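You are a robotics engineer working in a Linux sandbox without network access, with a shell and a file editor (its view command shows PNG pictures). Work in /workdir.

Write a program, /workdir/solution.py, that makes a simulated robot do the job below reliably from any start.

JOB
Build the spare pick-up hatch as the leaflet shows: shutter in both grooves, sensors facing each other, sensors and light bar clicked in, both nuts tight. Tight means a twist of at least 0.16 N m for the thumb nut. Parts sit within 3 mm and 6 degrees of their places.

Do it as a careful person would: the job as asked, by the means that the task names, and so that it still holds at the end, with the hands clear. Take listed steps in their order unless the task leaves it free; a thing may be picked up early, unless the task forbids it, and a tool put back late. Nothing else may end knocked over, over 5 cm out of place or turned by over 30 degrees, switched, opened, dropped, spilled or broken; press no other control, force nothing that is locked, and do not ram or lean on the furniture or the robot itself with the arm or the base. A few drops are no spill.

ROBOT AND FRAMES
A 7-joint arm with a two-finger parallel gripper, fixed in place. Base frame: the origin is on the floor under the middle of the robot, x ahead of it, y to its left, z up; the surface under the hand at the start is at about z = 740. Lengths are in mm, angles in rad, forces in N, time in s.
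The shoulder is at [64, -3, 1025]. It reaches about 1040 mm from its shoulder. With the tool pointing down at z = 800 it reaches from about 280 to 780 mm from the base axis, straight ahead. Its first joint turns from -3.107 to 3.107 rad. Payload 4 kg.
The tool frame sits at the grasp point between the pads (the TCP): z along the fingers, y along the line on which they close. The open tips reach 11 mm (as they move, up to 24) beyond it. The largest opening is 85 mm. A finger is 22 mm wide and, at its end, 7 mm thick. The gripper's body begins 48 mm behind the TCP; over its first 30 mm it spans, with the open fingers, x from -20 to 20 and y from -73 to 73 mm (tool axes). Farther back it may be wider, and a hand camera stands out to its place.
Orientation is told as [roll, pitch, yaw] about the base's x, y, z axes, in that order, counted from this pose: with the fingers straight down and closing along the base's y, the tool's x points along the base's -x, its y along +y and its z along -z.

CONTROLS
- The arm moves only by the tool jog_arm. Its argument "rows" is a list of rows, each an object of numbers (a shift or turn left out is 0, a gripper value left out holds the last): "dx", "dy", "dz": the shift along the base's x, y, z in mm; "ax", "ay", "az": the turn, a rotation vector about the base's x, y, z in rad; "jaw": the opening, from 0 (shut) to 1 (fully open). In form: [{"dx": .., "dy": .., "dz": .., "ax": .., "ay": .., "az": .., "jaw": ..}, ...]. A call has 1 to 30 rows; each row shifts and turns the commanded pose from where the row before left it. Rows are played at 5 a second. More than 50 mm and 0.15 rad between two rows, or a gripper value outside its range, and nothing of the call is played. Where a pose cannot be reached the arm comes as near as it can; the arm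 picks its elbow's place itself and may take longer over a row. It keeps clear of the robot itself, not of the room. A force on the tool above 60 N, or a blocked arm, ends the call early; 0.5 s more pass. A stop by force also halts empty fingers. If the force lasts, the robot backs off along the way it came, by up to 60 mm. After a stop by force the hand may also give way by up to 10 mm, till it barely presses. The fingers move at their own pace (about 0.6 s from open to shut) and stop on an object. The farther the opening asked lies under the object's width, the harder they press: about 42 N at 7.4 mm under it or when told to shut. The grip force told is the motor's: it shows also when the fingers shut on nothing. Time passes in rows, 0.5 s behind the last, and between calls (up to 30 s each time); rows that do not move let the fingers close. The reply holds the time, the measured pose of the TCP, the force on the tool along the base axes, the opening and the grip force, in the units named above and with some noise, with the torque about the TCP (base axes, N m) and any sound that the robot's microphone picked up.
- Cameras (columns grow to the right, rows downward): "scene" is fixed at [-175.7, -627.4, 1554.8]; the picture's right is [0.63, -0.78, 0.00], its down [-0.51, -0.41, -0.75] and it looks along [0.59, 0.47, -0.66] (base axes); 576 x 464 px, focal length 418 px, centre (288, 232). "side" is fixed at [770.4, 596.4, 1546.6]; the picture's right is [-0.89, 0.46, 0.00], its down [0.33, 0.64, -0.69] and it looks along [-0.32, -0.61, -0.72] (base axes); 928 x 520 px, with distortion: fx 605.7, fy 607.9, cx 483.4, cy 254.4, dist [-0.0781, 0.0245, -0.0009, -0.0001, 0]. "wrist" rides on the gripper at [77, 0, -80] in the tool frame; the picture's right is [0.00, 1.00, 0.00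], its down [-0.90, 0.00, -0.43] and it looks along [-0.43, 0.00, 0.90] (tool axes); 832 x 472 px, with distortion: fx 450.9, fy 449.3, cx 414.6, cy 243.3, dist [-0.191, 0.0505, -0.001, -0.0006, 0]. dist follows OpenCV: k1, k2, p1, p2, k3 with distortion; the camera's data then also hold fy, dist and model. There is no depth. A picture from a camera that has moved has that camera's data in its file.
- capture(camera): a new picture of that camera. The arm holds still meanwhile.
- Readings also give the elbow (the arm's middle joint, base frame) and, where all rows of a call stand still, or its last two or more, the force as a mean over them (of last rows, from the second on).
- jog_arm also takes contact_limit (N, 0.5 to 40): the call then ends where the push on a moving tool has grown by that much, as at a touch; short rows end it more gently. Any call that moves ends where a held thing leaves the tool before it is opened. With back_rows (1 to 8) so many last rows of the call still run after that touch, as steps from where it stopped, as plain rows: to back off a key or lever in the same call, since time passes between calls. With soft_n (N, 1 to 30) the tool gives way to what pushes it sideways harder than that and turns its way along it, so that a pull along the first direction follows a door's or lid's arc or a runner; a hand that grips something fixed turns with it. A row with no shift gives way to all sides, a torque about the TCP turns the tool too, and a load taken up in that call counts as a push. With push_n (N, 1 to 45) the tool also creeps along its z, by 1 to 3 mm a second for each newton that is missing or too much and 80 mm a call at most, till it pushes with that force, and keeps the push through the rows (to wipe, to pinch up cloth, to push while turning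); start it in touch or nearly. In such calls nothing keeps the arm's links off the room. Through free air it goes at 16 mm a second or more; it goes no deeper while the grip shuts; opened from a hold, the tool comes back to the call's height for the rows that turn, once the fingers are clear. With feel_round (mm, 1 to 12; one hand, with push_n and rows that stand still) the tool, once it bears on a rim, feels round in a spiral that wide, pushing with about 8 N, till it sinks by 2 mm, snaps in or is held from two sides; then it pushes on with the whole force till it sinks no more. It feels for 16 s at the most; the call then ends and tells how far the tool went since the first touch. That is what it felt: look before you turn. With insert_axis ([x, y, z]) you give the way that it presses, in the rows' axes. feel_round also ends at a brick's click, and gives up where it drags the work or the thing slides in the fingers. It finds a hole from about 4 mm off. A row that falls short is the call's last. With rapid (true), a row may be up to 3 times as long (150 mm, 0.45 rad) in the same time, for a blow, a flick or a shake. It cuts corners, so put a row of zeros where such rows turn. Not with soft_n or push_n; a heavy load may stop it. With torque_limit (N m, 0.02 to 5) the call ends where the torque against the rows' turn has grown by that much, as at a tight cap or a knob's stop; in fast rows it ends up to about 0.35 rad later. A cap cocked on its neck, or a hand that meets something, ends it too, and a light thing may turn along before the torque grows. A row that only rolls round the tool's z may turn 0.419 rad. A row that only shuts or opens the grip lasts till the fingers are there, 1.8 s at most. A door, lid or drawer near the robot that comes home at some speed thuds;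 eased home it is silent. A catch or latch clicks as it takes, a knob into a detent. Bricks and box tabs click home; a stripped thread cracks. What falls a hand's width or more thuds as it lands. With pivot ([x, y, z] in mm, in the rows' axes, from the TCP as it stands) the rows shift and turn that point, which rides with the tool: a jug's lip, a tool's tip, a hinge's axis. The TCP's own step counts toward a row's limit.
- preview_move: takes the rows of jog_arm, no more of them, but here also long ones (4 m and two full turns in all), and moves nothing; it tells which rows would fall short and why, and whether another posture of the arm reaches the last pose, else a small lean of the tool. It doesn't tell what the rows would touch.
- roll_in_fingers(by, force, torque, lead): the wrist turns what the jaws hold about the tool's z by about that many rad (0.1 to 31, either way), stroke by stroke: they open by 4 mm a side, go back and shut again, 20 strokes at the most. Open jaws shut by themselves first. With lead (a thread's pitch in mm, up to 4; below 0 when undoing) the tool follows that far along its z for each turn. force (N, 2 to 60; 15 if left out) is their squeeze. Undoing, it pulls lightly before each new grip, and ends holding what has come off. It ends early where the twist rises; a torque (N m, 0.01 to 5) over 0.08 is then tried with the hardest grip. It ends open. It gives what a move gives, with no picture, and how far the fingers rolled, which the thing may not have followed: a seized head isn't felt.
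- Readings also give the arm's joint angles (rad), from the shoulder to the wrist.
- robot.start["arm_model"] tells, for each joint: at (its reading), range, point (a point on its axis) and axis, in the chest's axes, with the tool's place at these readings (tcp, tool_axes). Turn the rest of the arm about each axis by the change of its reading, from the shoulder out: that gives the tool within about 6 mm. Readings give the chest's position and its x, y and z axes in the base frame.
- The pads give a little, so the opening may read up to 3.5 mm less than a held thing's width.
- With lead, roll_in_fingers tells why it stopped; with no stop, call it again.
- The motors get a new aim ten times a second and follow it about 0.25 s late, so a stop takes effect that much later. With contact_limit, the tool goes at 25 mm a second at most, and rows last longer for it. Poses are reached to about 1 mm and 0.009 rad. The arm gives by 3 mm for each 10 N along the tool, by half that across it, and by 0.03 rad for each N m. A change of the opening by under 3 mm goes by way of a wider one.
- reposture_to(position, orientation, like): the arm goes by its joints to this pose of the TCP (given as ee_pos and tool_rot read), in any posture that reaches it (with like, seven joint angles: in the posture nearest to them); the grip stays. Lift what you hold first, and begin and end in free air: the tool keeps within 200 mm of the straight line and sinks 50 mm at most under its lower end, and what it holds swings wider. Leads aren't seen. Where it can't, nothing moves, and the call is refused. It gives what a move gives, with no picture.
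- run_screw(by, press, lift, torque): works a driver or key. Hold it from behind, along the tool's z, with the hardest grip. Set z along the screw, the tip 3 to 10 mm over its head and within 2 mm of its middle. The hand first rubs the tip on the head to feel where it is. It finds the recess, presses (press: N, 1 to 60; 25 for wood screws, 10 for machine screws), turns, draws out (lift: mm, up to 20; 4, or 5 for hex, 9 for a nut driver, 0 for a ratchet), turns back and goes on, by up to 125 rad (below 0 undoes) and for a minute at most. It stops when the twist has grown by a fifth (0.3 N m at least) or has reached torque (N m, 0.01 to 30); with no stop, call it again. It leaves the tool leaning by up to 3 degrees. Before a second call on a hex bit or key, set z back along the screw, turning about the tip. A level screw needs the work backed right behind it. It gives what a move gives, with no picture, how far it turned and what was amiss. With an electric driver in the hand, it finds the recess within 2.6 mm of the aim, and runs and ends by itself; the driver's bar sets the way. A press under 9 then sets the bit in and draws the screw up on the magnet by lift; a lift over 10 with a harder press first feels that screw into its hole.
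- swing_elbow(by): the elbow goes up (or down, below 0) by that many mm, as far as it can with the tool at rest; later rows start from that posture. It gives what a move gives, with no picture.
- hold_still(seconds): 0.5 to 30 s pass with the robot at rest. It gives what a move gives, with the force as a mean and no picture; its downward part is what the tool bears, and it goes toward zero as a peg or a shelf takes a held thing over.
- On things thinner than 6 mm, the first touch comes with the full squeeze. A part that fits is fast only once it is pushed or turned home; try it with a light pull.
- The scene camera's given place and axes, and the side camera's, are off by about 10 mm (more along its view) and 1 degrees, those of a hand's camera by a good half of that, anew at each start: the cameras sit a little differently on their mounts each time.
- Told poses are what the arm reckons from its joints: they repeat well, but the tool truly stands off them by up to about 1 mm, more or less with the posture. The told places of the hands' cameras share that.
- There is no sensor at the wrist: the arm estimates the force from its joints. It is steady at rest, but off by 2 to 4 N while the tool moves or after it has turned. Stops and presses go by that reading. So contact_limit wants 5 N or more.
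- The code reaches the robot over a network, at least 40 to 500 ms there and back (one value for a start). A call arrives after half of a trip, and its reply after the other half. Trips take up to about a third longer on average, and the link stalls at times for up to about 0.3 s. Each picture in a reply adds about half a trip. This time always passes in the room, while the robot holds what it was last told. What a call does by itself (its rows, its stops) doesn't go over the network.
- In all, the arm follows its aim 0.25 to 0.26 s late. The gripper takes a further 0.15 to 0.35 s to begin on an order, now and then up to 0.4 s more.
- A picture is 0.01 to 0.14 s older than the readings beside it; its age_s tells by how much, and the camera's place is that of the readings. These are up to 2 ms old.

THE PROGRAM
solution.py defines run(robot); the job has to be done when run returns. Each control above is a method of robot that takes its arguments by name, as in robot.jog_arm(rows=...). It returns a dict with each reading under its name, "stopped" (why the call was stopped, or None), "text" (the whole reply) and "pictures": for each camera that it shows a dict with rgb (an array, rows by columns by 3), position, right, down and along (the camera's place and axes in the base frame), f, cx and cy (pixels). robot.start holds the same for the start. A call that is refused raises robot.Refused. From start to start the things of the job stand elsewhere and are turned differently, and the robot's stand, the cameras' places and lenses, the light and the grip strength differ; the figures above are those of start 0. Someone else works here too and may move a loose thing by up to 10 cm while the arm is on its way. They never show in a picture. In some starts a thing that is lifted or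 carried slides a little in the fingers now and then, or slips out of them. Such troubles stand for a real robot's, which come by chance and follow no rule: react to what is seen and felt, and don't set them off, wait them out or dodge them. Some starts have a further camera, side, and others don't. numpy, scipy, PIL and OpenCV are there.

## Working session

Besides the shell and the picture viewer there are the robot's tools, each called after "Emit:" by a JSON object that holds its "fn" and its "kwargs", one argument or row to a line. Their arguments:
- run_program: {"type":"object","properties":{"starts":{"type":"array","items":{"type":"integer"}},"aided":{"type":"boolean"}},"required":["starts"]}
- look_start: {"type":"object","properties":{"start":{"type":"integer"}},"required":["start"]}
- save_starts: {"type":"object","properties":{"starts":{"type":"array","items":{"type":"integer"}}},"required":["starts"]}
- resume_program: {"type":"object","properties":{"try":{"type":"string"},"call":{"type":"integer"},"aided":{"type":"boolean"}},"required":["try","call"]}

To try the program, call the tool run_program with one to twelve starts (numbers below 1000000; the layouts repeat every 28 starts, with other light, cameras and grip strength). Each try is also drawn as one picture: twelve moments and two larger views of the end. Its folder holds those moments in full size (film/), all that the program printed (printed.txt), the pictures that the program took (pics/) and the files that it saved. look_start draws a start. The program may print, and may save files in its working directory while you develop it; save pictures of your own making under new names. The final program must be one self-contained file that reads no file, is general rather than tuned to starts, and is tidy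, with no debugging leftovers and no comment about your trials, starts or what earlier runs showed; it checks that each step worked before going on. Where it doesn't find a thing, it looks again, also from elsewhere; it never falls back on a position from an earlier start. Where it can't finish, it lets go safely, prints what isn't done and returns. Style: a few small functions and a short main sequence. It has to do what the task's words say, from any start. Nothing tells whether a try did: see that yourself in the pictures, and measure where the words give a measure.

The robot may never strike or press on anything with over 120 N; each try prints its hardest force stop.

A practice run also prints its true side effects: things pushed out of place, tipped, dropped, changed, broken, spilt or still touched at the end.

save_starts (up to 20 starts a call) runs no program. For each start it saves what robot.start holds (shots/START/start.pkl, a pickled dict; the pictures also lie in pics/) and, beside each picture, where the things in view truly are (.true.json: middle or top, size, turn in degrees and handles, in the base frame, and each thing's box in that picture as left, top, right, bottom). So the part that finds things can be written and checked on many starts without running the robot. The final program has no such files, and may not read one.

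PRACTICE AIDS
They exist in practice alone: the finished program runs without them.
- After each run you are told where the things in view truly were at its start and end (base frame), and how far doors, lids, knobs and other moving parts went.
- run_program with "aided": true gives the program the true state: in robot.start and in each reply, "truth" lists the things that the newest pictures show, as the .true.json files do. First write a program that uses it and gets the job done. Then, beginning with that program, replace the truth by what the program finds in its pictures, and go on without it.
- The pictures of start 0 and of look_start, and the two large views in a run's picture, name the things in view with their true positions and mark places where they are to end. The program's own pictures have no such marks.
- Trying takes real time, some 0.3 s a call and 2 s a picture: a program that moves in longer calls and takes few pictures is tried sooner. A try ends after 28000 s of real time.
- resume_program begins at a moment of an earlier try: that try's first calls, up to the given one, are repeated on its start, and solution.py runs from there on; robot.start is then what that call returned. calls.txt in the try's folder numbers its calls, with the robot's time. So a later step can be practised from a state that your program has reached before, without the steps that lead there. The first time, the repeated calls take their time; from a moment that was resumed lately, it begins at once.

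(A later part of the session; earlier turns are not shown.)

```bash
cd /workdir && cat solution.py | sed -n 620,1150p
```

```text
    for thing in known:
        eye = apply(inv(thing.pose), view.camera[:3, 3])
        points = np.vstack([thing.shape.outline(eye), thing.shape.creases])[:, :3]
        for pixel in view.pixels(apply(thing.pose, points[~hidden(points, eye, thing.shape.cover)])):
            cv2.circle(mask, np.int32(np.round(pixel)), 2, 0, -1)
    return mask


class Survey:
    """Views of a patch of the table, searched for things by the level edges on their tops."""

    def __init__(self, views, table, low, high, known=()):
        self.views, self.table, self.low, self.fields = views, table, np.array(low), {}
        self.size, self.masks = np.int32(np.ceil((high - self.low) / CELL / 8)), [open_mask(view, known) for view in views]

    def field(self, height):
        """The edges' directions (as doubled angles) on a level plane, as a mean over the views."""
        if height not in self.fields:
            x, y = np.meshgrid(*(self.low[i] + CELL * (8 * np.arange(self.size[i]) + 3.5) for i in (0, 1)))
            total, count = 0, 0
            for view, mask in zip(self.views, self.masks):
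                pixels = np.float32(view.pixels(np.dstack([x, y, 0 * x + self.table + height])))
                pixels = cv2.resize(pixels, None, fx=8, fy=8)
                seen = cv2.erode(cv2.remap(mask, pixels, None, cv2.INTER_NEAREST), None)[..., None]
                image = cv2.remap(np.log(view.image + 10), pixels, None, cv2.INTER_LINEAR)
                gx, gy = cv2.Sobel(image, -1, 1, 0), cv2.Sobel(image, -1, 0, 1)
                xx, yy, xy = (cv2.transform(a * b, np.ones((1, 3))) for a, b in ((gx, gx), (gy, gy), (gx, gy)))
                total = total + np.dstack([yy - xx, -2 * xy]) * (seen / (xx + yy + 0.25)[..., None])
                count = count + seen
            self.fields[height] = total / (count + 0.3)
        return self.fields[height]

    def peaks(self, shape, rest, count=80):
        """The poses at which the shape, lying in the rest pose, fits the edges best, with their scores."""
        layers = top_layers(shape, rest)
        if not layers:
            return []
        spots = np.vstack(list(layers.values()))[:, :2]
        radius = norm(spots, axis=1).max()
        period = PI if cKDTree(spots).query(-spots)[0].max() < 2 else 2 * PI
        shrink = 1 if radius < 60 else 2
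        cell, fields = CELL * shrink, {}
        for height in layers:
            small = cv2.resize(self.field(height), None, fx=1 / shrink, fy=1 / shrink, interpolation=cv2.INTER_AREA)
            fields[height] = cv2.GaussianBlur(small, (0, 0), 0.6)
        best, best_yaw = -1, 0
        for yaw in np.arange(0, period, min(0.17, 1.8 * cell / radius)):
            score = sum(cv2.matchTemplate(*padded(fields[height], edges, yaw, cell), cv2.TM_CCORR)
                        for height, edges in layers.items())
            best, best_yaw = np.maximum(score, best), np.where(score > best, yaw, best_yaw)
        rows, columns = np.nonzero(best == cv2.dilate(best, np.ones((7, 7))))
        order = np.argsort(-best[rows, columns])[:count]
        corner = self.low + (cell - CELL) / 2
        return [(best[r, c], flat(*(corner + cell * np.array([c, r])), self.table, best_yaw[r, c]) @ rest)
                for r, c in zip(rows[order], columns[order])]

    def support(self, thing, spread, known):
        """Fits the thing to the views that show it; returns the share of its edges that were met."""
        views = [view for view in self.views if view.shows(view.pixels(thing.skin)).any()]
        support = fit(thing, views, spread, known, (5, 3, 2)) if views else 0
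        return support if support and tint_agrees(thing, views) else 0

    def matches(self, sample, rest, known, askew=False):
        """(merit, thing) for each place at which such a thing seems to lie that the known things do not account for."""
        on_board = sample.kind.foot and rest[2, 2] > 0.5 and not askew
        rivals = [other for other in known if not (on_board and other.kind is HOLDER)]
        guesses = ((score, Thing(sample.shape, at, sample.kind, askew)) for score, at in self.peaks(sample.shape, rest))
        for score, thing in islice((guess for guess in guesses if has_place(guess[1], rivals)), 8):
            support = self.support(thing, ANYHOW if askew else ON_TABLE, known)
            if support > sample.kind.sure and (not askew or self.is_borne(thing, known, 9 if support > 0.85 else 3.5)):
                yield score * support ** 2 * (1 if thing.upright else 0.8) * (0.8 if askew else 1), thing

    def is_borne(self, thing, known, depth):
        """Whether it rests on other things, without sinking into the table or over that depth into them."""
        return thing.lowest > self.table - 2.5 and -depth < min(distance(thing, other) for other in known) < 2.5

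    def find(self, sample, known, fallen=False):
        """The best match for the sample, or None. A fallen thing may lie on any face, and on other things."""
        faces = sample.shape.faces[:-1] if sample.kind.flips else sample.shape.faces
        rests = [(faces[0], sample.kind.foot, False)]
        for face, height in product(faces if fallen else (), (0, 8, 15)):
            _, width, tall = sample.shape.size(face)
            if (tall < 2 * width or not height) and not (face is faces[0] and height == sample.kind.foot):
                rests.append((face, height, height > 0))
        matches = [match for face, height, askew in rests
                   for match in self.matches(sample, flat(z=height) @ inv(face), known, askew)]
        merit, thing = max(matches, key=lambda match: match[0], default=(0, None))
        return thing if merit > 0.1 else None

    def confirm(self, sample, poses, known):
        """The sample at the first of these poses at which the views show it, or None."""
        guesses = (Thing(sample.shape, at, sample.kind) for at in poses)
        return next((thing for thing in guesses if self.support(thing, leeway(thing), known) > 0.72), None)


def leeway(thing):
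    return IN_CLIPS if thing.kind is SHUTTER else ON_TABLE


def has_place(thing, others):
    """Whether it could lie about there: off the robot, not deep in another thing and, if askew, on top of one.

    It may have pushed a loose part a little aside.
    """
    depth, middle = 9 if thing.askew else 3, apply(thing.pose, [(thing.shape.low + thing.shape.high) / 2])
    is_buried = any(depth_outside(apply(inv(other.pose), middle), other.shape.boxes)[0] < 6 - depth for other in others)
    if is_buried or norm(middle[0, :2]) < 220:
        return False
    gaps = [distance(thing, other, 8) + 5 * bool(other.kind.seats) for other in others]
    return -depth <= min(gaps, default=8) < (8 if thing.askew else np.inf)


def tint_agrees(thing, views):
    """Whether the top has the colour that such a thing should have."""
    if not thing.kind.tint:
        return True
    channel, wanted = thing.kind.tint
    sides = (-0.65, 0.65) if thing.upright or thing.shape is SENSOR else [0]
    spots = np.array(list(product((-0.8, -0.4, 0.4, 0.8), sides, [0.9]))) * thing.shape.high
    colours = []
    for view in views:
        pixels, eye = view.pixels(apply(thing.pose, spots)), apply(inv(thing.pose), view.camera[:3, 3])
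        colours += list(view.sample(pixels[None])[0, view.shows(pixels) & ~hidden(spots, eye, thing.shape.boxes[:-1])])
    shares = [colour[channel] / ((colour.sum() - colour[channel]) / 2 + 10) for colour in colours]
    return not shares or (np.median(shares) > 1.27) == wanted


def top_layers(shape, rest):
    """Level edges that are seen from above, by height: x, y, direction and weight in each row."""
    edges = shape.edges[~hidden(shape.edges[:, :3], apply(inv(rest), (0, 0, 1e6)), shape.cover)]
    points, along = apply(rest, edges[:, :3]), edges[:, 3:] @ rest[:3, :3].T
    level = (np.abs(along[:, 2]) < 0.1) & (points[:, 2] > apply(rest, shape.skin)[:, 2].min() + 1)
    heights = np.where(level, np.round(points[:, 2] / 3) * 3, -1)
    levels, counts = np.unique(heights[level], return_counts=True)
    levels = levels[counts > 0.08 * counts.sum()]
    used = np.isin(heights, levels)
    rows = np.c_[points[used, :2], np.arctan2(along[used, 1], along[used, 0]), balanced(np.abs(along[used, 0]) > 0.7)]
    return {height: rows[heights[used] == height] for height in levels}


def padded(field, edges, yaw, cell):
    """The field with a rim, and the template of the edges turned by yaw."""
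    spots = np.int32(np.round(edges[:, :2] @ flat(yaw=yaw)[:2, :2].T / cell))
    x, y = np.abs(spots).max(axis=0)
    template = np.zeros((2 * y + 1, 2 * x + 1, 2), np.float32)
    doubled = 2 * (edges[:, 2] + yaw)
    np.add.at(template, (spots[:, 1] + y, spots[:, 0] + x), edges[:, 3:] * np.c_[np.cos(doubled), np.sin(doubled)])
    return cv2.copyMakeBorder(field, y, y, x, x, cv2.BORDER_CONSTANT), template


# ---------------------------------------------------------------- arm

SHOULDER = np.array([60.0, 0.0, 1025.0])
UPPER_ARM, FOREARM, HAND = 420.8, 314.4, 309.5
NEAREST, FARTHEST = 255.0, 727.0
DOWN = np.diag([-1.0, 1.0, -1.0, 1.0])
OUTWARD = flat(yaw=PI) @ DOWN
UP = np.array([0.0, 0.0, 1.0])


def wrist_state(tool):
    """The wrist's distance from the shoulder, its bend and its twist, with the elbow up."""
    axis, to_wrist = tool[:3, 2], tool[:3, 3] - HAND * tool[:3, 2] - SHOULDER
    span = norm(to_wrist)
    ahead = to_wrist / span
    above = (UP - ahead * ahead[2]) / norm(UP - ahead * ahead[2])
    droop = np.arccos(np.clip((FOREARM ** 2 + span ** 2 - UPPER_ARM ** 2) / (2 * FOREARM * span), -1, 1))
    forearm = ahead * np.cos(droop) - above * np.sin(droop)
    level = forearm - axis * (forearm @ axis)
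    return span, np.arccos(forearm @ axis), np.arctan2(level @ tool[:3, 1], level @ tool[:3, 0])


def in_reach(tool, twist_limit=2.8):
    span, bend, twist = wrist_state(tool)
    return NEAREST <= span <= FARTHEST and 0.15 < bend <= 1.98 and abs(twist) <= twist_limit


def leaned_into_reach(tool):
    """The pose, with the tool leaning about the TCP by as little as the arm's reach asks for."""
    for _ in range(150):
        span, bend, _ = wrist_state(tool)
        if NEAREST <= span <= FARTHEST and bend <= 1.98:
            break
        axis = np.cross(tool[:3, 2], tool[:3, 3] - SHOULDER)
        tool = turned(tool, axis / norm(axis) * (-0.008 if span < NEAREST else 0.008))
    return tool


def to_polar(tool):
    """Radius, bearing, height, twist and lean (two values) of a tool pose, as seen from the shoulder."""
    x, y, _ = tool[:3, 3] - SHOULDER
    bearing = np.arctan2(y, x)
    local = flat(yaw=-bearing) @ tool
    axis = np.cross(-UP, local[:3, 2])
    lean = axis * np.arccos(np.clip(-local[2, 2], -1, 1)) / (norm(axis) + 1e-12)
    upright, joint = pose(turn=-lean) @ local, wrist_state(tool)[2]
    twist = joint + wrap(np.arctan2(upright[1, 0], upright[0, 0]) - joint)
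    return np.array([np.hypot(x, y), bearing, tool[2, 3], twist, lean[0], lean[1]])


def from_polar(radius, bearing, height, twist=0.0, lean_x=0.0, lean_y=0.0):
    return flat(*SHOULDER[:2], 0, bearing) @ pose((radius, 0, height), (lean_x, lean_y, 0)) @ flat(yaw=twist) @ OUTWARD


def eased(count):
    return (1 - np.cos(np.linspace(0, PI, int(count) + 1)[1:])) / 2


def straight(a, b, pace=28.0):
    """Poses along the straight line from a to b, about `pace` mm apart."""
    step = step_between(a, b)
    count = np.ceil(max(norm(step[:3]) / pace, norm(step[3:]) / 0.085, 1))
    return [turned(pose(share * step[:3]) @ a, share * step[3:]) for share in eased(count)]


def swing(a, b, bow=0):
    """Poses round the shoulder from polar place a to b, bowed inward, on which the wrist keeps off its end stop."""
    step, inward = b - a, bow * np.eye(6)[0]
    length = norm([abs(step[0]) + 2 * bow, step[1] * max(a[0], b[0]), step[2]])
    count = np.ceil(max(length / 28, (abs(step[1] + step[3]) + norm(step[4:])) / 0.085, 1))
    return [leaned_into_reach(from_polar(*(a + share * step - np.sin(PI * share) * inward))) for share in eased(count)]


class Arm:
    """The robot, with its measured pose, its commanded pose (aim), the wrist's twist, the fingers' gap and the last view."""

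    def __init__(self, robot):
        self.robot, self.offsets, self.sounds, self.view = robot, [], [], None
        self.note(robot.start, anew=True)

    def note(self, reply, anew=False):
        self.reply, self.gap, self.twist = reply, reply['finger_gap'], reply['joint angles'][6]
        self.sounds += re.findall(r'\w+', ' '.join(re.findall(r'heard:(.*)', reply['text'])))
        self.pose = pose(reply['ee_pos'], Rotation.from_euler('xyz', reply['tool_rot']).as_rotvec()) @ DOWN
        if self.offsets:
            self.pose[:3, 3] += np.median(self.offsets, axis=0)
        if anew or reply['stopped']:
            self.aim = self.pose
        return reply

    def clicked(self):
        """Whether a catch was heard to take, and not to let go again."""
        return [sound for sound in self.sounds if sound in ('snap', 'pop')][-1:] == ['snap']

    def is_cramped(self):
        """Whether the last move fell short with a joint at its end."""
        return 'at its end' in self.reply['text']

    def look(self):
        self.view = View(self.robot.capture(camera='wrist')['pictures']['wrist'], self.gap)
        self.offsets.append(self.view.tool[:3, 3] - self.reply['ee_pos'])
        self.pose = self.view.tool
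        return self.view

    def play(self, poses, **options):
        """Runs through the poses; returns why it stopped early, or None."""
        rows = []
        for goal in poses:
            step = step_between(self.aim, goal)
            count = int(np.ceil(max(norm(step[:3]) / 49, norm(step[3:]) / 0.148, 1)))
            rows += [dict(zip(('dx', 'dy', 'dz', 'ax', 'ay', 'az'), map(float, step / count)))] * count
            self.aim = goal
        for first in range(0, len(rows), 30):
            self.note(self.robot.jog_arm(rows=rows[first:first + 30], **options))
            if self.reply['stopped'] or self.is_cramped():
                break
        return self.reply['stopped']

    def glide(self, poses):
        """Moves through free air. Half of the miss at the end is made up for in the next move."""
        stopped = self.play(poses)
        miss = step_between(self.aim, self.pose)
        if stopped or norm(miss[:3]) > 8 or norm(miss[3:]) > 0.05:
            self.aim = self.pose
            raise Failed(stopped or 'the arm did not get where it was sent')
        self.aim = turned(pose(miss[:3] / 2) @ self.aim, miss[3:] / 2)

    def move(self, goal, pace=28.0):
        self.glide(straight(self.aim, goal, pace))

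    def feel_to(self, goal, force, pace=1.5):
        """Moves straight on until the goal or a touch; returns whether it touched."""
        step = step_between(self.aim, goal)
        shares = np.linspace(0, 1, int(norm(step[:3]) / pace) + 2)[1:]
        return bool(self.play([turned(pose(s * step[:3]) @ self.aim, s * step[3:]) for s in shares], contact_limit=force))

    def pull(self, shift):
        """Draws a heavy thing along, making up for how the arm gives, and then takes the strain off."""
        goal = self.pose[:2, 3] + shift[:2]
        for sink in (2, 1, 0):
            if self.play(straight(self.aim, flat(*(goal - self.pose[:2, 3]), -sink) @ self.aim, 3)):
                raise Failed(self.reply['stopped'])
        self.play(straight(self.aim, self.pose, 4))

    def feel_round(self, radius):
        """Presses down and feels round for the hole."""
        self.note(self.robot.jog_arm(rows=[{}] * 3, push_n=9, feel_round=radius, insert_axis=[0, 0, -1]), anew=True)

    def roll(self, angle, torque):
        """Turns what the fingers hold on a thread; returns how far, and whether the torque was reached."""
        reply = self.robot.roll_in_fingers(by=angle, force=20, torque=torque, lead=float(np.sign(angle)))
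        text = self.note(reply, anew=True)['text']
        return abs(float(re.search(r'fingers rolled: (\S+)', text)[1])), 'torque asked for' in text

    def open_to(self, gap):
        self.note(self.robot.jog_arm(rows=[{'jaw': float(np.clip(gap / 85, 0, 1))}, {}]))

    def unwind(self, goal):
        """Goes to the pose by the joints, into the plain elbow-up posture, if the robot finds a way."""
        _, bearing, _, twist, _, _ = to_polar(goal)
        angles = Rotation.from_matrix((goal @ DOWN)[:3, :3]).as_euler('xyz')
        with suppress(self.robot.Refused):
            self.note(self.robot.reposture_to(position=goal[:3, 3].tolist(), orientation=angles.tolist(),
                                              like=[float(bearing), 0.3, 0, 1.5, 0, 1.3, float(twist)]), anew=True)


# ---------------------------------------------------------------- planning

WIDEST, OVERHANG, GYRATION, STROKE = 73, 80, 120, 13


class Site:
    """The ground that the things have been seen to cover. No wall stands within OVERHANG of it, or near the robot."""

    def __init__(self):
        self.spots, self.home = np.zeros((0, 2)), ring(*SHOULDER, 460)[::50, :2]
        self.area = self.air = ConvexHull(self.home).equations

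    def extend(self, things):
        self.spots = np.vstack([self.spots] + [thing.skin[:, :2] for thing in things])
        self.area, self.air = (ConvexHull(spots).equations for spots in (self.spots, np.vstack([self.spots, self.home])))

    def covers(self, points):
        return (points[:, :2] @ self.area[:, :2].T + self.area[:, 2]).max(axis=1) <= 0

    def overhang(self, thing):
        return (thing.skin[:, :2] @ self.air[:, :2].T + self.air[:, 2]).max()


def room(tool, gap, things, enough=40.0):
    return min([enough] + [distance(hand_at(tool, gap), thing, enough) for thing in things])


def span_to_nuts(sill):
    return max(wrist_state(raised(sill @ seats[0] @ DOWN, 47))[0] for seats in NUTS.seats)


def dragged(at, peg, shift):
    """Where a plate comes to lie when it is drawn along the table by a peg; peg and shift are in its own frame."""
    lever = np.cross(UP, peg) / GYRATION
    turn = lever @ shift / (1 + lever @ lever)
    return at @ flat(*(shift - turn * lever), turn / GYRATION)


class Grip:
    """A way to hold a part, as poses of the tool in the part's frame.

    It is laid out in a frame on the part's footing, along whose y the fingers close.
    The hand comes in at `approach`, which may be rolled, so that the part seems wider by `skew`.
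    The pads then square the part to `tool`.
    """

    def __init__(self, shape, frame, tips, offset, pitch, roll, spare):
        _, self.width, height = shape.size(frame)
        self.opening, self.skew = min(85, self.width + spare), (height - tips) * abs(roll)
        bite = min(16, (height - tips) / 2)
        level = pose((offset, 0, 0), (0, pitch, 0)) @ OUTWARD @ flat(z=bite - tip_reach(self.width))
        tool, pinch = raised(level, tips - self.lowest(level)), flat(offset, 0, tips + bite)
        approach = pinch @ pose(turn=(roll, 0, 0)) @ inv(pinch) @ tool
        lift = max(0, 2 - self.lowest(approach))
        self.tool, self.approach, self.pinch = frame @ raised(tool, lift), frame @ raised(approach, lift), frame @ pinch

    def lowest(self, tool):
        return min(hand_at(tool, gap).lowest for gap in (self.width, self.opening))


def building_grips(kind):
    """(cost, arguments of a Grip) for the grips with which a part can be built in: at its middle, lest it swivel.

    A pitch that lowers the camera costs more than one that raises it.
    """
    pitches = np.radians([0] if kind is NUTS else range(-40, 41, 5))
    for turn, pitch, spare in product(kind.turns, pitches, (24, 12)):
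        yield 30 * abs(pitch) + 8 * pitch + (24 - spare) / 4, (flat(yaw=turn), kind.tips, 0, pitch, 0, spare)


def carrying_grips(part, face):
    """The same for the grips with which it can be set down on a face: its footing or a neighbour of that."""
    is_round = part.kind is NUTS and part.upright
    for turn, spare in product(np.arange(0, 6.2, PI / (8 if is_round else 2)), (24, 12)):
        frame = part.footing @ flat(yaw=turn)
        length, width, height = part.shape.size(frame)
        tips, (along, across, same) = max(2.5, height - 30), np.round(face[:3, 2] @ frame[:3, :3])
        if width > WIDEST or across or same < 0:
            continue
        if same:
            shares = (0, -0.12, 0.12, -0.25, 0.25, -0.35, 0.35) if length > 40 else [0]
            rolls, shallows = (0, -5, 5, -10, 10, -15, 15, -25, 25), (0, 3, 6, 12) if height > 22 else (0, 3, 6)
            for share, pitch, roll, shallow in product(shares, range(-40, 41, 10), rolls, shallows):
                cost = abs(share) * length / 10 + abs(pitch) / 2 + 2 * abs(roll) + 3 * shallow + (24 - spare) / 4
                yield cost, (frame, tips + shallow, share * length, *np.radians((pitch, roll)), spare)
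        for angle in () if same else np.radians((45, 35, 55)):
            corner = min(16, (height - tips) / 2) * np.sin(angle) + 11 * np.cos(angle)
            offset = max(2.5, length - 30) + corner - length / 2
            yield 30 * abs(angle - PI / 4) + (24 - spare) / 4, (frame, tips, along * offset, along * angle, 0, spare)


def cheapest_first(part, options):
    return ((cost, Grip(part.shape, *arguments)) for cost, arguments in sorted(options, key=lambda option: option[0]))


def next_faces(part):
    """The faces on which a part may be set down next on its way to standing upright, the best first."""
    foot, *sides, _ = part.shape.faces
    if part.upright or part.askew:
        return [part.footing]
    if any(carrying_grips(part, foot)):
        return [foot, part.footing]
    return [face for face in sides if face is not part.footing and any(carrying_grips(part, face))] + [part.footing]


class Planner:
    """Chooses grips and places for a part among the other things on the table. After setbacks it varies its choice."""

    def __init__(self, others, table, site, setbacks=0):
        self.others, self.table, self.site = others, table, site
        self.whim, self.dice = 5 * max(setbacks - 1, 0), Random(setbacks)

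    def room_at(self, tool, gap, rise=35):
        """Room round the hand at this pose and, less a growing margin, on its way up; none where it is out of reach."""
        hand, reached = hand_at(tool, gap), in_reach(tool) and in_reach(raised(tool, rise))
        if not reached or hand.lowest < self.table + 1 or self.site.overhang(hand) > OVERHANG:
            return 0
        least = 12
        for height, margin in ((0, 0), (15, 0), (40, 2), (80, 5), (130, 8), (190, 8)):
            if least > 0:
                least = room(leaned_into_reach(raised(tool, height)), gap, self.others, least + margin) - margin
        return least

    def can_put(self, grip, goal, rise):
        return self.room_at(goal @ grip.tool, grip.width + 11, rise) > 1

    def best(self, part, options, goals, rise=35):
        """The best grip with which the part can be taken and put at one of the goals, and that goal."""
        best = np.inf, None, None
        for cost, grip in cheapest_first(part, ((cost + self.dice.uniform(0, self.whim), grip) for cost, grip in options)):
            if cost > best[0]:
                break
            take = part.pose @ grip.approach
            at_take = self.room_at(take, grip.opening)
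            for goal in goals if at_take > 1.5 else ():
                twist = max(abs(wrist_state(tool)[2]) for tool in (take, goal @ grip.tool))
                total = cost + 24 / at_take - 2 + twist ** 2 / 4
                if total < best[0] and self.can_put(grip, goal, rise):
                    best = total, grip, goal
        return best[1:]

    def building(self, part, goals):
        ready = part.upright and not part.askew
        return self.best(part, building_grips(part.kind) if ready else (), goals, part.kind.entry + 12)

    def places(self, part, face):
        """Poses at which the part has room to lie on that face among the things, the handiest first."""
        points = np.mgrid[-200:900:30, -900:900:30].reshape(2, -1).T
        points = points[self.site.covers(points)]
        effort = norm(points - part.pose[:2, 3], axis=1) + 2 * np.abs(norm(points - SHOULDER[:2], axis=1) - 450)
        for (x, y), yaw in product(points[np.argsort(effort)], EIGHTHS):
            trial = Thing(part.shape, flat(x, y, self.table, yaw) @ inv(face))
            core = 0.65 * trial.skin + 0.35 * trial.skin.mean(axis=0)
            if self.site.covers(core).all() and all(distance(trial, other, 25) >= 25 for other in self.others):
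                yield trial.pose

    def onward_grips(self, part, face, goals):
        """A few grips with which the part, once it lies on that face, can be built in or turned on."""
        lying = Thing(part.shape, inv(face))
        if not lying.upright:
            return [grip for _, grip in cheapest_first(part, carrying_grips(lying, next_faces(lying)[0]))]
        grips = (grip for _, grip in cheapest_first(part, building_grips(part.kind)))
        fitting = (grip for grip in grips if any(self.can_put(grip, goal, part.kind.entry + 12) for goal in goals))
        return list(islice(fitting, 32))

    def carrying(self, part, goals):
        """A grip, and a place on the table that is a step nearer to building the part in; or None."""
        for face in next_faces(part):
            onward, count = self.onward_grips(part, face, goals), 30 if face is part.footing else 200
            places = (place for place in islice(self.places(part, face), 1200)
                      if any(self.room_at(place @ grip.tool, grip.opening) > 3 for grip in onward))
            grip, place = self.best(part, carrying_grips(part, face), list(islice(places, count)))
            if grip:
                return grip, place
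        return None

    def drag(self, span, base, *riders):
        """The first stroke of the drag that gains the most reach: a peg's pose and shift in the base's frame, and a grip."""
        pegs, options = PEGS if base.kind is BASE else PINS, []
        for peg, yaw, length in product(pegs, np.radians(range(0, 360, 15)), range(5, 61, 5)):
            at = flat(*peg, PLATE, yaw)
            end = dragged(base.pose, at[:3, 3], length * at[:3, 0])
            gone = np.abs(step_between(base.home, end))
            if norm(gone[:2]) < 43 and gone[5] < 0.42:
                options.append((4 * max(span(end), FARTHEST - 4) + norm(gone[:2]) + length / 10, at, length, end))
        for _, at, length, end in sorted(options, key=lambda option: option[0]):
            moved = [Thing(thing.shape, end @ inv(base.pose) @ thing.pose) for thing in (base, *riders)]
            if span(end) < span(base.pose) and all(distance(moved[0], other, 8) >= 8 for other in self.others):
                before = Planner([*self.others, base, *riders], self.table, self.site)
                after = Planner(self.others + moved, self.table, self.site)
                grip = before.best(Thing(PEG.shape, base.pose @ at), building_grips(PEG), [base.pose @ at])[0]
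                if grip and after.can_put(grip, base.pose @ at @ flat(length), 35):
                    return at, min(length, STROKE) * at[:3, 0], grip
        raise Failed(f'there is no way to draw the {base.kind.name} nearer')


# ---------------------------------------------------------------- handling

class Bench:
    """The arm, the things on the table, those that are lost, and the number of setbacks in the present step.

    For the part in the hand (held) it keeps the grip, the tool's pose at which it was taken,
    how it looked then (gripped), its present pose in the tool's frame (hold), the poses
    into which it is likely to fall, and how often it has missed its seat.
    """

    def __init__(self, robot):
        self.arm, self.things, self.table, self.bearing = Arm(robot), [], TABLE, 0.0
        self.site, self.lost, self.setbacks, self.likely, self.misses = Site(), [], 0, [], 0
        self.sill = self.held = self.grip = self.taken = self.gripped = self.hold = None

    def others(self, *things):
        return [other for other in self.things if other not in things]

    def loose(self, kind):
```

```bash
cd /workdir && cat solution.py | sed -n 1150,1667p
```

```text
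    def loose(self, kind):
        return [thing for thing in self.things if thing.kind is kind]

    def planner(self, *things):
        return Planner(self.others(*things), self.table, self.site, self.setbacks)

    def moving(self, tool):
        """The hand and what it holds, at that pose of the tool."""
        return [hand_at(tool, self.arm.gap)] + ([Thing(self.held.shape, tool @ self.hold)] if self.held else [])

    def overhang(self, tool):
        return max(OVERHANG, *map(self.site.overhang, self.moving(tool)))

    def is_clear(self, tool, margin=24):
        return all(body.lowest > self.table + 15 and distance(body, thing, margin) >= margin
                   for body in self.moving(tool) for thing in self.others(self.held))

    def travel(self, goal):
        """Rises as far as needed, swings over the things and away from the walls, and comes down on the goal."""
        start, end = to_polar(self.arm.aim), to_polar(goal)
        start[3] = self.arm.twist + wrap(start[3] - self.arm.twist)
        bow = min((0, 40, 80, 130), key=lambda bow: max(map(self.overhang, swing(start, end, bow))) + bow / 10)
        for height in np.arange(max(start[2], end[2], self.table + 100), 1300, 20):
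            up, over = (np.r_[place[:2], height, place[3:]] for place in (start, end))
            if all(map(self.is_clear, [leaned_into_reach(from_polar(*up)), *swing(up, over, bow)])):
                return self.arm.glide(swing(start, up) + swing(up, over, bow) + swing(over, end))
        raise Failed('there is no free way')

    def refit(self, thing, view, spread=ON_TABLE, spans=(14, 14, 0, 0, 0, 0.12), doubt=0.0):
        """Corrects the thing's pose by the view; returns the share of its edges that were met."""
        others, moved = self.others(thing), copy(thing)
        support = fit(thing, [view], spread, others, (3, 2))
        for share in (1, 0.4):
            scan(moved, view, share * np.array(spans), others)
        rival = fit(moved, [view], spread, others, (2.5, 2))
        if rival > support + doubt:
            thing.pose, support = moved.pose, rival
        return support

    def refit_sill(self, view):
        """Corrects the sill's pose by the view, unless the held part hides it."""
        if self.edges_in_sight(self.sill, view.tool) < 60:
            return
        self.sill.pose = levelled(self.sill.pose, self.table)
        if self.refit(self.sill, view, (0.7, 0.7, 0.2, 0.0015, 0.0015, 0.005), (10, 10, 0, 0, 0, 0.04), 0.15) < 0.45:
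            raise Failed('the sill is not where it was', self.sill)

    def edges_in_sight(self, thing, tool):
        """How many of the thing's edge samples the camera would show with the tool at that pose."""
        view = copy(self.arm.view)
        view.tool, view.gap = tool, self.arm.gap
        return len(view.clear_edges(thing, self.others(thing)))

    def hover(self, part, tool):
        """A free pose above that of the tool from which the part is in sight: a long one from aside and beyond its end."""
        plumb = turned(tool, np.cross(tool[:3, 2], -UP))
        if part.kind.is_long:
            stands = [plumb @ flat(min(part.shape.high[0] - 45, 95), side * 22) for side in SIDES]
        else:
            stands = [plumb, tool] + [plumb @ flat(yaw=yaw) for yaw in (PI / 2, -PI / 2, PI)]
        hovers = [leaned_into_reach(raised(stand, height)) for height, stand in product((60, 110, 160), stands)]
        free = [hover for hover in hovers if abs(wrist_state(hover)[2]) < 2.9
                and self.is_clear(hover, 12) and self.overhang(hover) < OVERHANG + 10]
        return max(free + [leaned_into_reach(raised(tool, 60))], key=lambda hover: min(self.edges_in_sight(part, hover), 60))

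    def look_at(self, part, tool):
        """Corrects the pose of a part that is to be taken with that tool pose; lengthwise only where its end is seen."""
        self.travel(self.hover(part, tool))
        view = self.arm.look()
        end_is_seen = not part.kind.is_long or abs((inv(part.pose) @ view.camera)[0, 3]) > part.shape.high[0]
        support = self.refit(part, view, leeway(part), (14 * end_is_seen, 14, 0, 0, 0, 0.12), 0.03)
        twin, has_front = Thing(part.shape, part.pose @ flat(yaw=PI)), part.upright and part.shape in (SENSOR, GUIDE)
        if has_front and fit(twin, [view], ON_TABLE, self.others(part), (2, 2)) > max(support + 0.05, 0.6):
            part.pose = twin.pose
            raise Failed('it faces the other way')
        if support < 0.55:
            raise Failed('it is not where it was seen', part)

    def reach_for(self, part, tool):
        """Brings the open fingers down round the part, and shuts them."""
        if norm(step_between(self.arm.aim, tool)[3:]) > 0.25:
            self.travel(leaned_into_reach(raised(tool, 60)))
        self.arm.move(raised(tool, 25))
        if self.arm.feel_to(tool, 10, 4):
            raise Failed('the fingers met something', part)
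        self.arm.open_to(0)

    def take(self, part, grip):
        arm = self.arm
        arm.open_to(grip.opening)
        self.look_at(part, part.pose @ grip.approach)
        self.taken, up = part.pose @ grip.approach, (part.pose @ part.footing)[:3, 2]
        self.likely = [] if part.askew or not part.upright else [part.pose]
        self.reach_for(part, self.taken)
        if not self.spans(grip.width, grip.skew):
            raise Failed('the fingers missed it', part)
        slack = (inv(self.taken) @ arm.pose)[:3, 3] * (1, 0, 1)
        self.held, self.grip, self.hold = part, grip, inv(grip.tool @ flat(*slack))
        self.memorise_hold()
        arm.move(pose(35 * up) @ self.taken, 10)

    def memorise_hold(self):
        """Notes how the part looks in the shut fingers while it still stands on the table."""
        part, view = self.held, self.arm.look()
        part.pose = view.tool @ self.hold
        fit(part, [view], (1, 0.1, 0.2, 0.001, 0.002, 0.001), self.others(part), (4, 2), self.grip.pinch)
        self.hold = inv(view.tool) @ part.pose
        self.gripped = Thing(as_seen(part, view, self.others(part)), self.hold)

    def spans(self, width, skew=0):
        return -4.5 < self.arm.gap - width < 4.5 + skew

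    def holds(self):
        return self.held is not None and self.spans(self.grip.width, self.grip.skew)

    def check_grip(self):
        if not self.holds():
            raise Failed('it has slipped out of the fingers')

    def check_hold(self):
        """Measures how the part has slid and turned since it was gripped; returns the view."""
        self.check_grip()
        view = self.arm.look()
        self.hold = track(self.gripped, self.hold, view, self.others(self.held), self.grip.pinch)
        self.held.pose = view.tool @ self.hold
        return view

    def line_up(self, seat, height):
        """Brings the held part to that height over its seat, by what the camera shows of both."""
        for _ in range(4):
            view = self.check_hold()
            self.refit_sill(view)
            goal = raised(self.sill.pose @ seat, height) @ inv(self.hold)
            miss = step_between(view.tool, goal)
            self.arm.move(goal, 4)
            if norm(miss[:2]) < 3 and abs(miss[2]) < 15 and norm(miss[3:]) < 0.02:
                break

    def height_over(self, seat):
        """How high the held part's higher end is over its seat."""
        ends = np.outer(SIDES, (self.held.shape.high[0], 0, 0))
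        return apply(inv(self.sill.pose @ seat) @ self.arm.pose @ self.hold, ends)[:, 2].max()

    def lower(self, seat, height):
        """Lowers the held part straight down, until that height over its seat or a touch."""
        drop = self.height_over(seat) - height
        self.arm.feel_to(raised(self.arm.aim, -max(drop, 0)), 8, 1.5 if drop < 30 else 4)
        self.check_hold()
        return self.height_over(seat)

    def release(self):
        """Opens the fingers a little, if they press on anything, and rises."""
        if self.held:
            self.held.pose, self.held = self.arm.pose @ self.hold, None
        if self.arm.reply['grip_force'] > 3:
            self.arm.open_to(self.arm.gap + 11)
        self.arm.move(leaned_into_reach(raised(self.arm.pose, 50)), 10)

    def set_down(self, place):
        """Lowers the held part until it rests at about that pose."""
        arm, tool = self.arm, place @ inv(self.hold)
        self.travel(leaned_into_reach(raised(tool, 65)))
        if not arm.feel_to(raised(tool, 35), 8, 4):
            arm.feel_to(raised(tool, -4), 8, 2)
        if self.held.kind is GUIDES and arm.pose[2, 3] > tool[2, 3] + 12:
            arm.feel_round(3)
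            arm.feel_to(raised(arm.aim, tool[2, 3] - 4 - arm.aim[2, 3]), 8, 2)
        self.check_grip()

    def free_hand(self):
        """Puts the held part back or, where the way is barred, straight down; then lets go and rises."""
        arm = self.arm
        if arm.is_cramped() and self.is_clear(arm.pose, 12):
            arm.unwind(leaned_into_reach(raised(arm.pose, 120)))
        try:
            if self.holds():
                self.set_down(self.taken @ self.gripped.pose)
        except Failed:
            if self.holds():
                arm.feel_to(raised(arm.aim, self.table - 4 - self.moving(arm.aim)[1].lowest), 8, 3)
        self.release()

    def join(self, part, seats):
        """From now on the part counts as a piece of the sill."""
        at = inv(self.sill.pose) @ part.pose
        seat = seats[0] if part.kind is NUTS else min(seats, key=lambda seat: norm(seat - at))
        self.sill.shape = self.sill.shape.joined(part.shape, seat, at)
        self.things, self.likely, self.misses = self.others(part), [], 0

# ---------------------------------------------------------------- finding the things

RADII = (540, 440, 630)


def lookout(bench, radius, bearing):
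    """The tool's pose with which the camera looks down on that place, as steeply as the walls allow."""
    for back in range(0, 300, 20):
        eye = flat(*SHOULDER[:2], 0, bearing) @ pose((radius - back, 0, 1180), (0, -back / 440, 0))
        tool = leaned_into_reach(eye @ flat(yaw=PI / 2) @ OUTWARD @ flat(yaw=PI / 2) @ inv(TOLD_MOUNT))
        if bench.overhang(tool) <= OVERHANG:
            break
    return tool


def views_from(bench, radius, bearings):
    views = []
    for bearing in bearings:
        bench.travel(lookout(bench, radius, bearing))
        views.append(bench.arm.look())
    return views


def sweep(bench, radius):
    """Views of the whole table, from an arc round the shoulder."""
    return views_from(bench, radius, bench.bearing + np.radians(np.arange(-64, 65, 16)))


def whole_table(bench, views, known=()):
    arc = [from_polar(radius, bench.bearing + np.radians(angle), 0)[:2, 3]
           for radius, half in ((200, 80), (820, 72), (1120, 40)) for angle in range(-half, half + 1, 8)]
    return Survey(views, bench.table, np.min(arc, axis=0), np.max(arc, axis=0), known)


def work_bearing(robot):
    """The direction of the work, as the scene camera's aim tells it."""
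    scene = robot.start['pictures'].get('scene') or robot.capture(camera='scene')['pictures']['scene']
    eye, along = np.array(scene['position']), np.array(scene['along'])
    x, y, _ = eye + along * (TABLE - eye[2]) / along[2] - SHOULDER
    return min(np.arctan2(y, x), np.radians(38))


def find_sill(bench, views):
    """Finds the sill, and by it the camera's mount and, to about 1.5 mm, the table's height."""
    sill = whole_table(bench, views).find(BASE.sample(), [])
    if sill:
        calibrate(sorted(views, key=lambda view: norm((view.camera - sill.pose)[:2, 3]))[:3], sill)
        sill.pose = levelled(sill.pose, np.clip(TABLE, sill.pose[2, 3] - 1.5, sill.pose[2, 3] + 1.5))
        bench.sill, bench.things, bench.table = sill, [sill], sill.pose[2, 3]


def find_board(bench, views):
    """The parts board lies under the two guides, and the shutter stands in its clips behind them."""
    a, b = (guide.pose for guide in bench.loose(GUIDES))
    x, y = (a + b)[:2, 0]
    board = Thing(BOARD, flat(*(a + b)[:2, 3] / 2, bench.table, np.arctan2(x, -y)) @ flat(0, 31), HOLDER)
    pane = Thing(PANE, board.pose @ flat(0, 32, 12), SHUTTER)
    supports = fit(board, views, ON_TABLE, bench.things + [pane]), fit(pane, views, IN_CLIPS, bench.things)
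    if min(supports) > 0.5:
        bench.things += [board, pane]


def missing(bench):
    """The kinds of which a piece has not been found yet, the large ones first."""
    kinds = sorted([PAPER, *PARTS], key=lambda kind: -np.prod(kind.shape.high - kind.shape.low))
    return [kind for kind in kinds for _ in range(max(1, len(kind.seats)) - len(bench.loose(kind)))]


def survey(bench):
    """Calibrates the camera and finds the things, from further arcs if one is not enough."""
    arm, views = bench.arm, []
    bench.bearing = work_bearing(arm.robot)
    arm.open_to(85)
    arm.move(leaned_into_reach(raised(arm.aim, max(0, 1100 - arm.aim[2, 3]))))
    arm.unwind(lookout(bench, 440, bench.bearing))
    for radius in RADII:
        views += sweep(bench, radius)
        if not bench.sill:
            View.mount = match_pads(views)
            calibrate(views)
            find_sill(bench, views)
        table = whole_table(bench, views)
        for kind in [kind for kind in missing(bench) if bench.sill and kind is not SHUTTER]:
            bench.things += filter(None, [table.find(kind.sample(), bench.things)])
            if kind is GUIDES and len(bench.loose(GUIDES)) == 2:
                find_board(bench, views)
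        if bench.sill:
            bench.site.extend(bench.things)
        if not missing(bench):
            break
    if SHUTTER in missing(bench):
        raise Stuck('the sill or the parts board is not to be seen')


def survey_round(bench, spot, half):
    """A survey of the square round that spot. The fingers hide the lower bearings, so the views lean that way."""
    radius, bearing = to_polar(flat(*spot) @ OUTWARD)[:2]
    radius, views = np.clip(radius, 440, 590), []
    for farther, aside in ((40, -0.9), (-50, -0.35), (40, 0.2)):
        views += views_from(bench, radius + farther, [bearing + aside * half / radius])
    return Survey(views, bench.table, spot - half, spot + half, bench.things)


def searches(bench, near):
    """Surveys of the table: round that pose, if there is one, and then all over it."""
    if near is not None:
        yield survey_round(bench, near[:2, 3], 280)
    for radius in RADII:
        yield whole_table(bench, sweep(bench, radius), bench.things)


def find_again(bench, lost):
    """Looks for a thing that has been moved or dropped, or was never seen. A find is checked in fresh views."""
    known = bench.things = bench.others(lost)
    bench.arm.open_to(85)
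    for table in searches(bench, lost.pose):
        is_part = lost is not bench.sill
        found = table.confirm(lost, bench.likely if is_part else (), known)
        guess = None if found else table.find(lost, known, fallen=is_part)
        if guess:
            found = survey_round(bench, guess.skin[:, :2].mean(axis=0), 200).find(lost, known, fallen=is_part)
        if found:
            lost.pose, lost.askew, bench.things = found.pose, found.askew, known + [lost]
            bench.site.extend([lost])
            return lost
    raise Stuck(f'no {lost.kind.name} is to be seen')


# ---------------------------------------------------------------- the job

NUDGES = 1.3 * np.array([(1, 0), (-1, 0), (0, 1), (0, -1)])
TIGHT = 0.22


def draw_near(bench, span, base, *riders):
    """Draws the sill or the parts board by its pegs, until the arm's span for the work on it is within reach."""
    for _ in range(8):
        if span(base.pose) <= FARTHEST:
            return
        peg, shift, grip = bench.planner(base, *riders).drag(span, base, *riders)
        bench.arm.open_to(grip.opening)
        bench.look_at(base, base.pose @ peg @ grip.tool)
        bench.reach_for(base, base.pose @ peg @ grip.tool)
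        if not bench.spans(grip.width):
            raise Failed('the fingers missed the peg', base)
        bench.arm.pull(base.pose[:3, :3] @ shift)
        move = dragged(base.pose, peg[:3, 3], shift) @ inv(base.pose)
        for thing in (base, *riders):
            thing.pose = move @ thing.pose
        bench.release()
        if bench.refit(base, bench.arm.look()) < 0.45:
            raise Failed('it has not followed the fingers', base)
    raise Failed(f'the {base.kind.name} does not come near enough')


def draw_shutter_near(bench, pane, goals):
    board = bench.loose(HOLDER)[0]
    grips = bench.planner(pane).onward_grips(pane, pane.footing, goals)
    tools = [inv(board.pose) @ raised(pane.pose @ grip.tool, 35) for grip in grips]
    draw_near(bench, lambda at: min((wrist_state(at @ tool)[0] for tool in tools), default=np.inf), board, pane)


def lay_elsewhere(bench, part, goals):
    """Lays the part where it is better to take, or turns it towards standing upright. Tells whether there was a way."""
    plan = bench.planner(part).carrying(part, goals)
    if plan:
        (grip, place), unsure = plan, part.askew or not part.upright
        bench.take(part, grip)
        bench.set_down(place)
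        bench.release()
        part.pose, bench.likely = place, []
        if unsure:
            find_again(bench, part)
    return bool(plan)


def make_handy(bench, part, goals):
    """Lays the part elsewhere or, if it is hemmed in, one of the loose parts beside it."""
    if lay_elsewhere(bench, part, goals):
        return
    for other in sorted(bench.others(part), key=lambda other: distance(part, other)):
        if distance(part, other) < 25 and other.kind.seats and other.kind is not SHUTTER:
            if lay_elsewhere(bench, other, [bench.sill.pose @ seat for seat in other.kind.seats[-1]]):
                return
    raise Failed('there is no way to take it', part)


def pick(bench, part, seats):
    """Takes the part with a grip in which it can be built in; returns the seat that suits this grip."""
    for _ in range(2 if part.kind is SHUTTER else 7):
        goals = [bench.sill.pose @ seat for seat in seats]
        grip, goal = bench.planner(part).building(part, goals)
        if grip:
            bench.take(part, grip)
            return inv(bench.sill.pose) @ goal
        (draw_shutter_near if part.kind is SHUTTER else make_handy)(bench, part, goals)
    raise Failed('no grip leads to its place')


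def sinks_to(bench, seat, height, slack):
    """Lowers the held part, feeling round where it catches; tells whether it got down to that height."""
    if bench.lower(seat, height - 3) > height + slack and bench.held.kind.feels and not bench.arm.clicked():
        bench.arm.feel_round(3)
        bench.lower(seat, height - 3)
    return bench.height_over(seat) <= height + slack or bench.arm.clicked()


def insert(bench, seat):
    kind = bench.held.kind
    bench.travel(leaned_into_reach(raised(bench.sill.pose @ seat, kind.entry + 35) @ inv(bench.hold)))
    bench.arm.sounds.clear()
    bench.likely += [] if kind is NUTS else [bench.sill.pose @ seat]
    for again in (0, 1, 1):
        bench.line_up(flat(*again * NUDGES[bench.misses % len(NUDGES)]) @ seat, kind.entry + 5)
        if (kind.entry < 20 or sinks_to(bench, seat, kind.entry - 11, 1)) and sinks_to(bench, seat, 0, kind.slack):
            return
        bench.misses += again
        bench.arm.move(raised(bench.arm.aim, max(5, kind.entry + 8 - bench.height_over(seat))), 8)
    raise Failed('it does not go into its place')


def press_home(bench, part, tool):
    """Presses on the part's top with the shut fingertips until it has clicked in."""
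    arm, top = bench.arm, tool.copy()
    top[:3, 3] = apply(part.pose, (0, 0, part.shape.high[2])) - tip_reach(0) * tool[:3, 2]
    arm.open_to(0)
    for force in (15, 25):
        arm.move(raised(top, 12))
        arm.feel_to(raised(top, -12), force)
        arm.move(raised(top, 12), 10)
        if arm.clicked():
            return bench.release()
    raise Failed('it has not clicked in', part)


def tighten(bench):
    """Turns the nut down until it is tight. One that jams on the way is taken off again."""
    arm, turned_by, tight = bench.arm, 0, False
    while not tight and turned_by < 60:
        angle, tight = arm.roll(31, TIGHT)
        turned_by += max(angle, 3)
    if tight and turned_by > 20:
        return
    for _ in range(3 if tight else 0):
        if not bench.spans(bench.grip.width):
            arm.roll(-31, 2 * TIGHT)
    raise Failed('it does not get tight')


def is_seated(bench, part, seats):
    misses = [step_between(bench.sill.pose @ seat, part.pose) for seat in seats]
    return any(norm(miss[:3]) < 2.8 and norm(miss[3:]) < 0.09 for miss in misses)


def is_fastened(kind):
    return kind.clicks or kind is NUTS


def check_seat(bench, part, seat):
    """Measures the part in its seat. One that neither a click nor a tight thread vouches for must be seen there."""
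    view = bench.arm.look()
    with suppress(Failed):
        bench.refit_sill(view)
    part.pose, spans = bench.sill.pose @ seat, (0 if part.kind.is_long else 3, 3, 0, 0, 0, 0.02)
    support = bench.refit(part, view, (0.7, 0.7, 0.3, 0.003, 0.003, 0.01), spans, 0.05)
    if not is_fastened(part.kind) and (support < 0.55 or not is_seated(bench, part, [seat])):
        raise Failed('it does not sit in its place', part)


def build_in(bench, part, seats):
    """Takes the part, sets it into its seat, fastens it, and sees that it is there."""
    seat = pick(bench, part, seats)
    insert(bench, seat)
    tool = bench.arm.pose
    if part.kind is NUTS:
        tighten(bench)
    bench.release()
    part.pose = bench.sill.pose @ seat
    if part.kind.clicks:
        press_home(bench, part, tool)
    elif part.kind.is_long:
        bench.travel(bench.hover(part, tool))
    check_seat(bench, part, seat)


def add_part(bench, kind, seats):
    part = bench.loose(kind)[0] if bench.loose(kind) else find_again(bench, kind.sample())
    if is_fastened(kind) or not is_seated(bench, part, seats):
        build_in(bench, part, seats)
    bench.join(part, seats)


def recover(bench):
    """Frees the hand, and finds again what has been lost or has left the hand."""
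    bench.free_hand()
    while bench.lost:
        find_again(bench, bench.lost[-1])
        bench.lost.pop()


def persist(bench, name, step, *arguments):
    """Does a step, and begins it again where something goes wrong."""
    for setbacks in range(8):
        bench.setbacks = setbacks
        try:
            if setbacks:
                recover(bench)
            return step(bench, *arguments)
        except Failed as trouble:
            print(f'{name}: {trouble}')
            for thing in (bench.held, trouble.thing):
                bench.lost += [thing] if thing and thing not in bench.lost else []
    raise Stuck(f'the {name} could not be put in its place')


def run(robot):
    bench = Bench(robot)
    steps = [(kind, seats) for kind in PARTS for seats in kind.seats]
    try:
        survey(bench)
        persist(bench, 'sill', draw_near, span_to_nuts, bench.sill)
        while steps:
            persist(bench, steps[0][0].name, add_part, *steps[0])
            steps.pop(0)
        print('The hatch is built.')
    except (Stuck, robot.Refused) as trouble:
        print(f'Stopped: {trouble}. Not built in: ' + ', '.join(kind.name for kind, _ in steps))
    with suppress(Failed, robot.Refused):
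        bench.free_hand()
```

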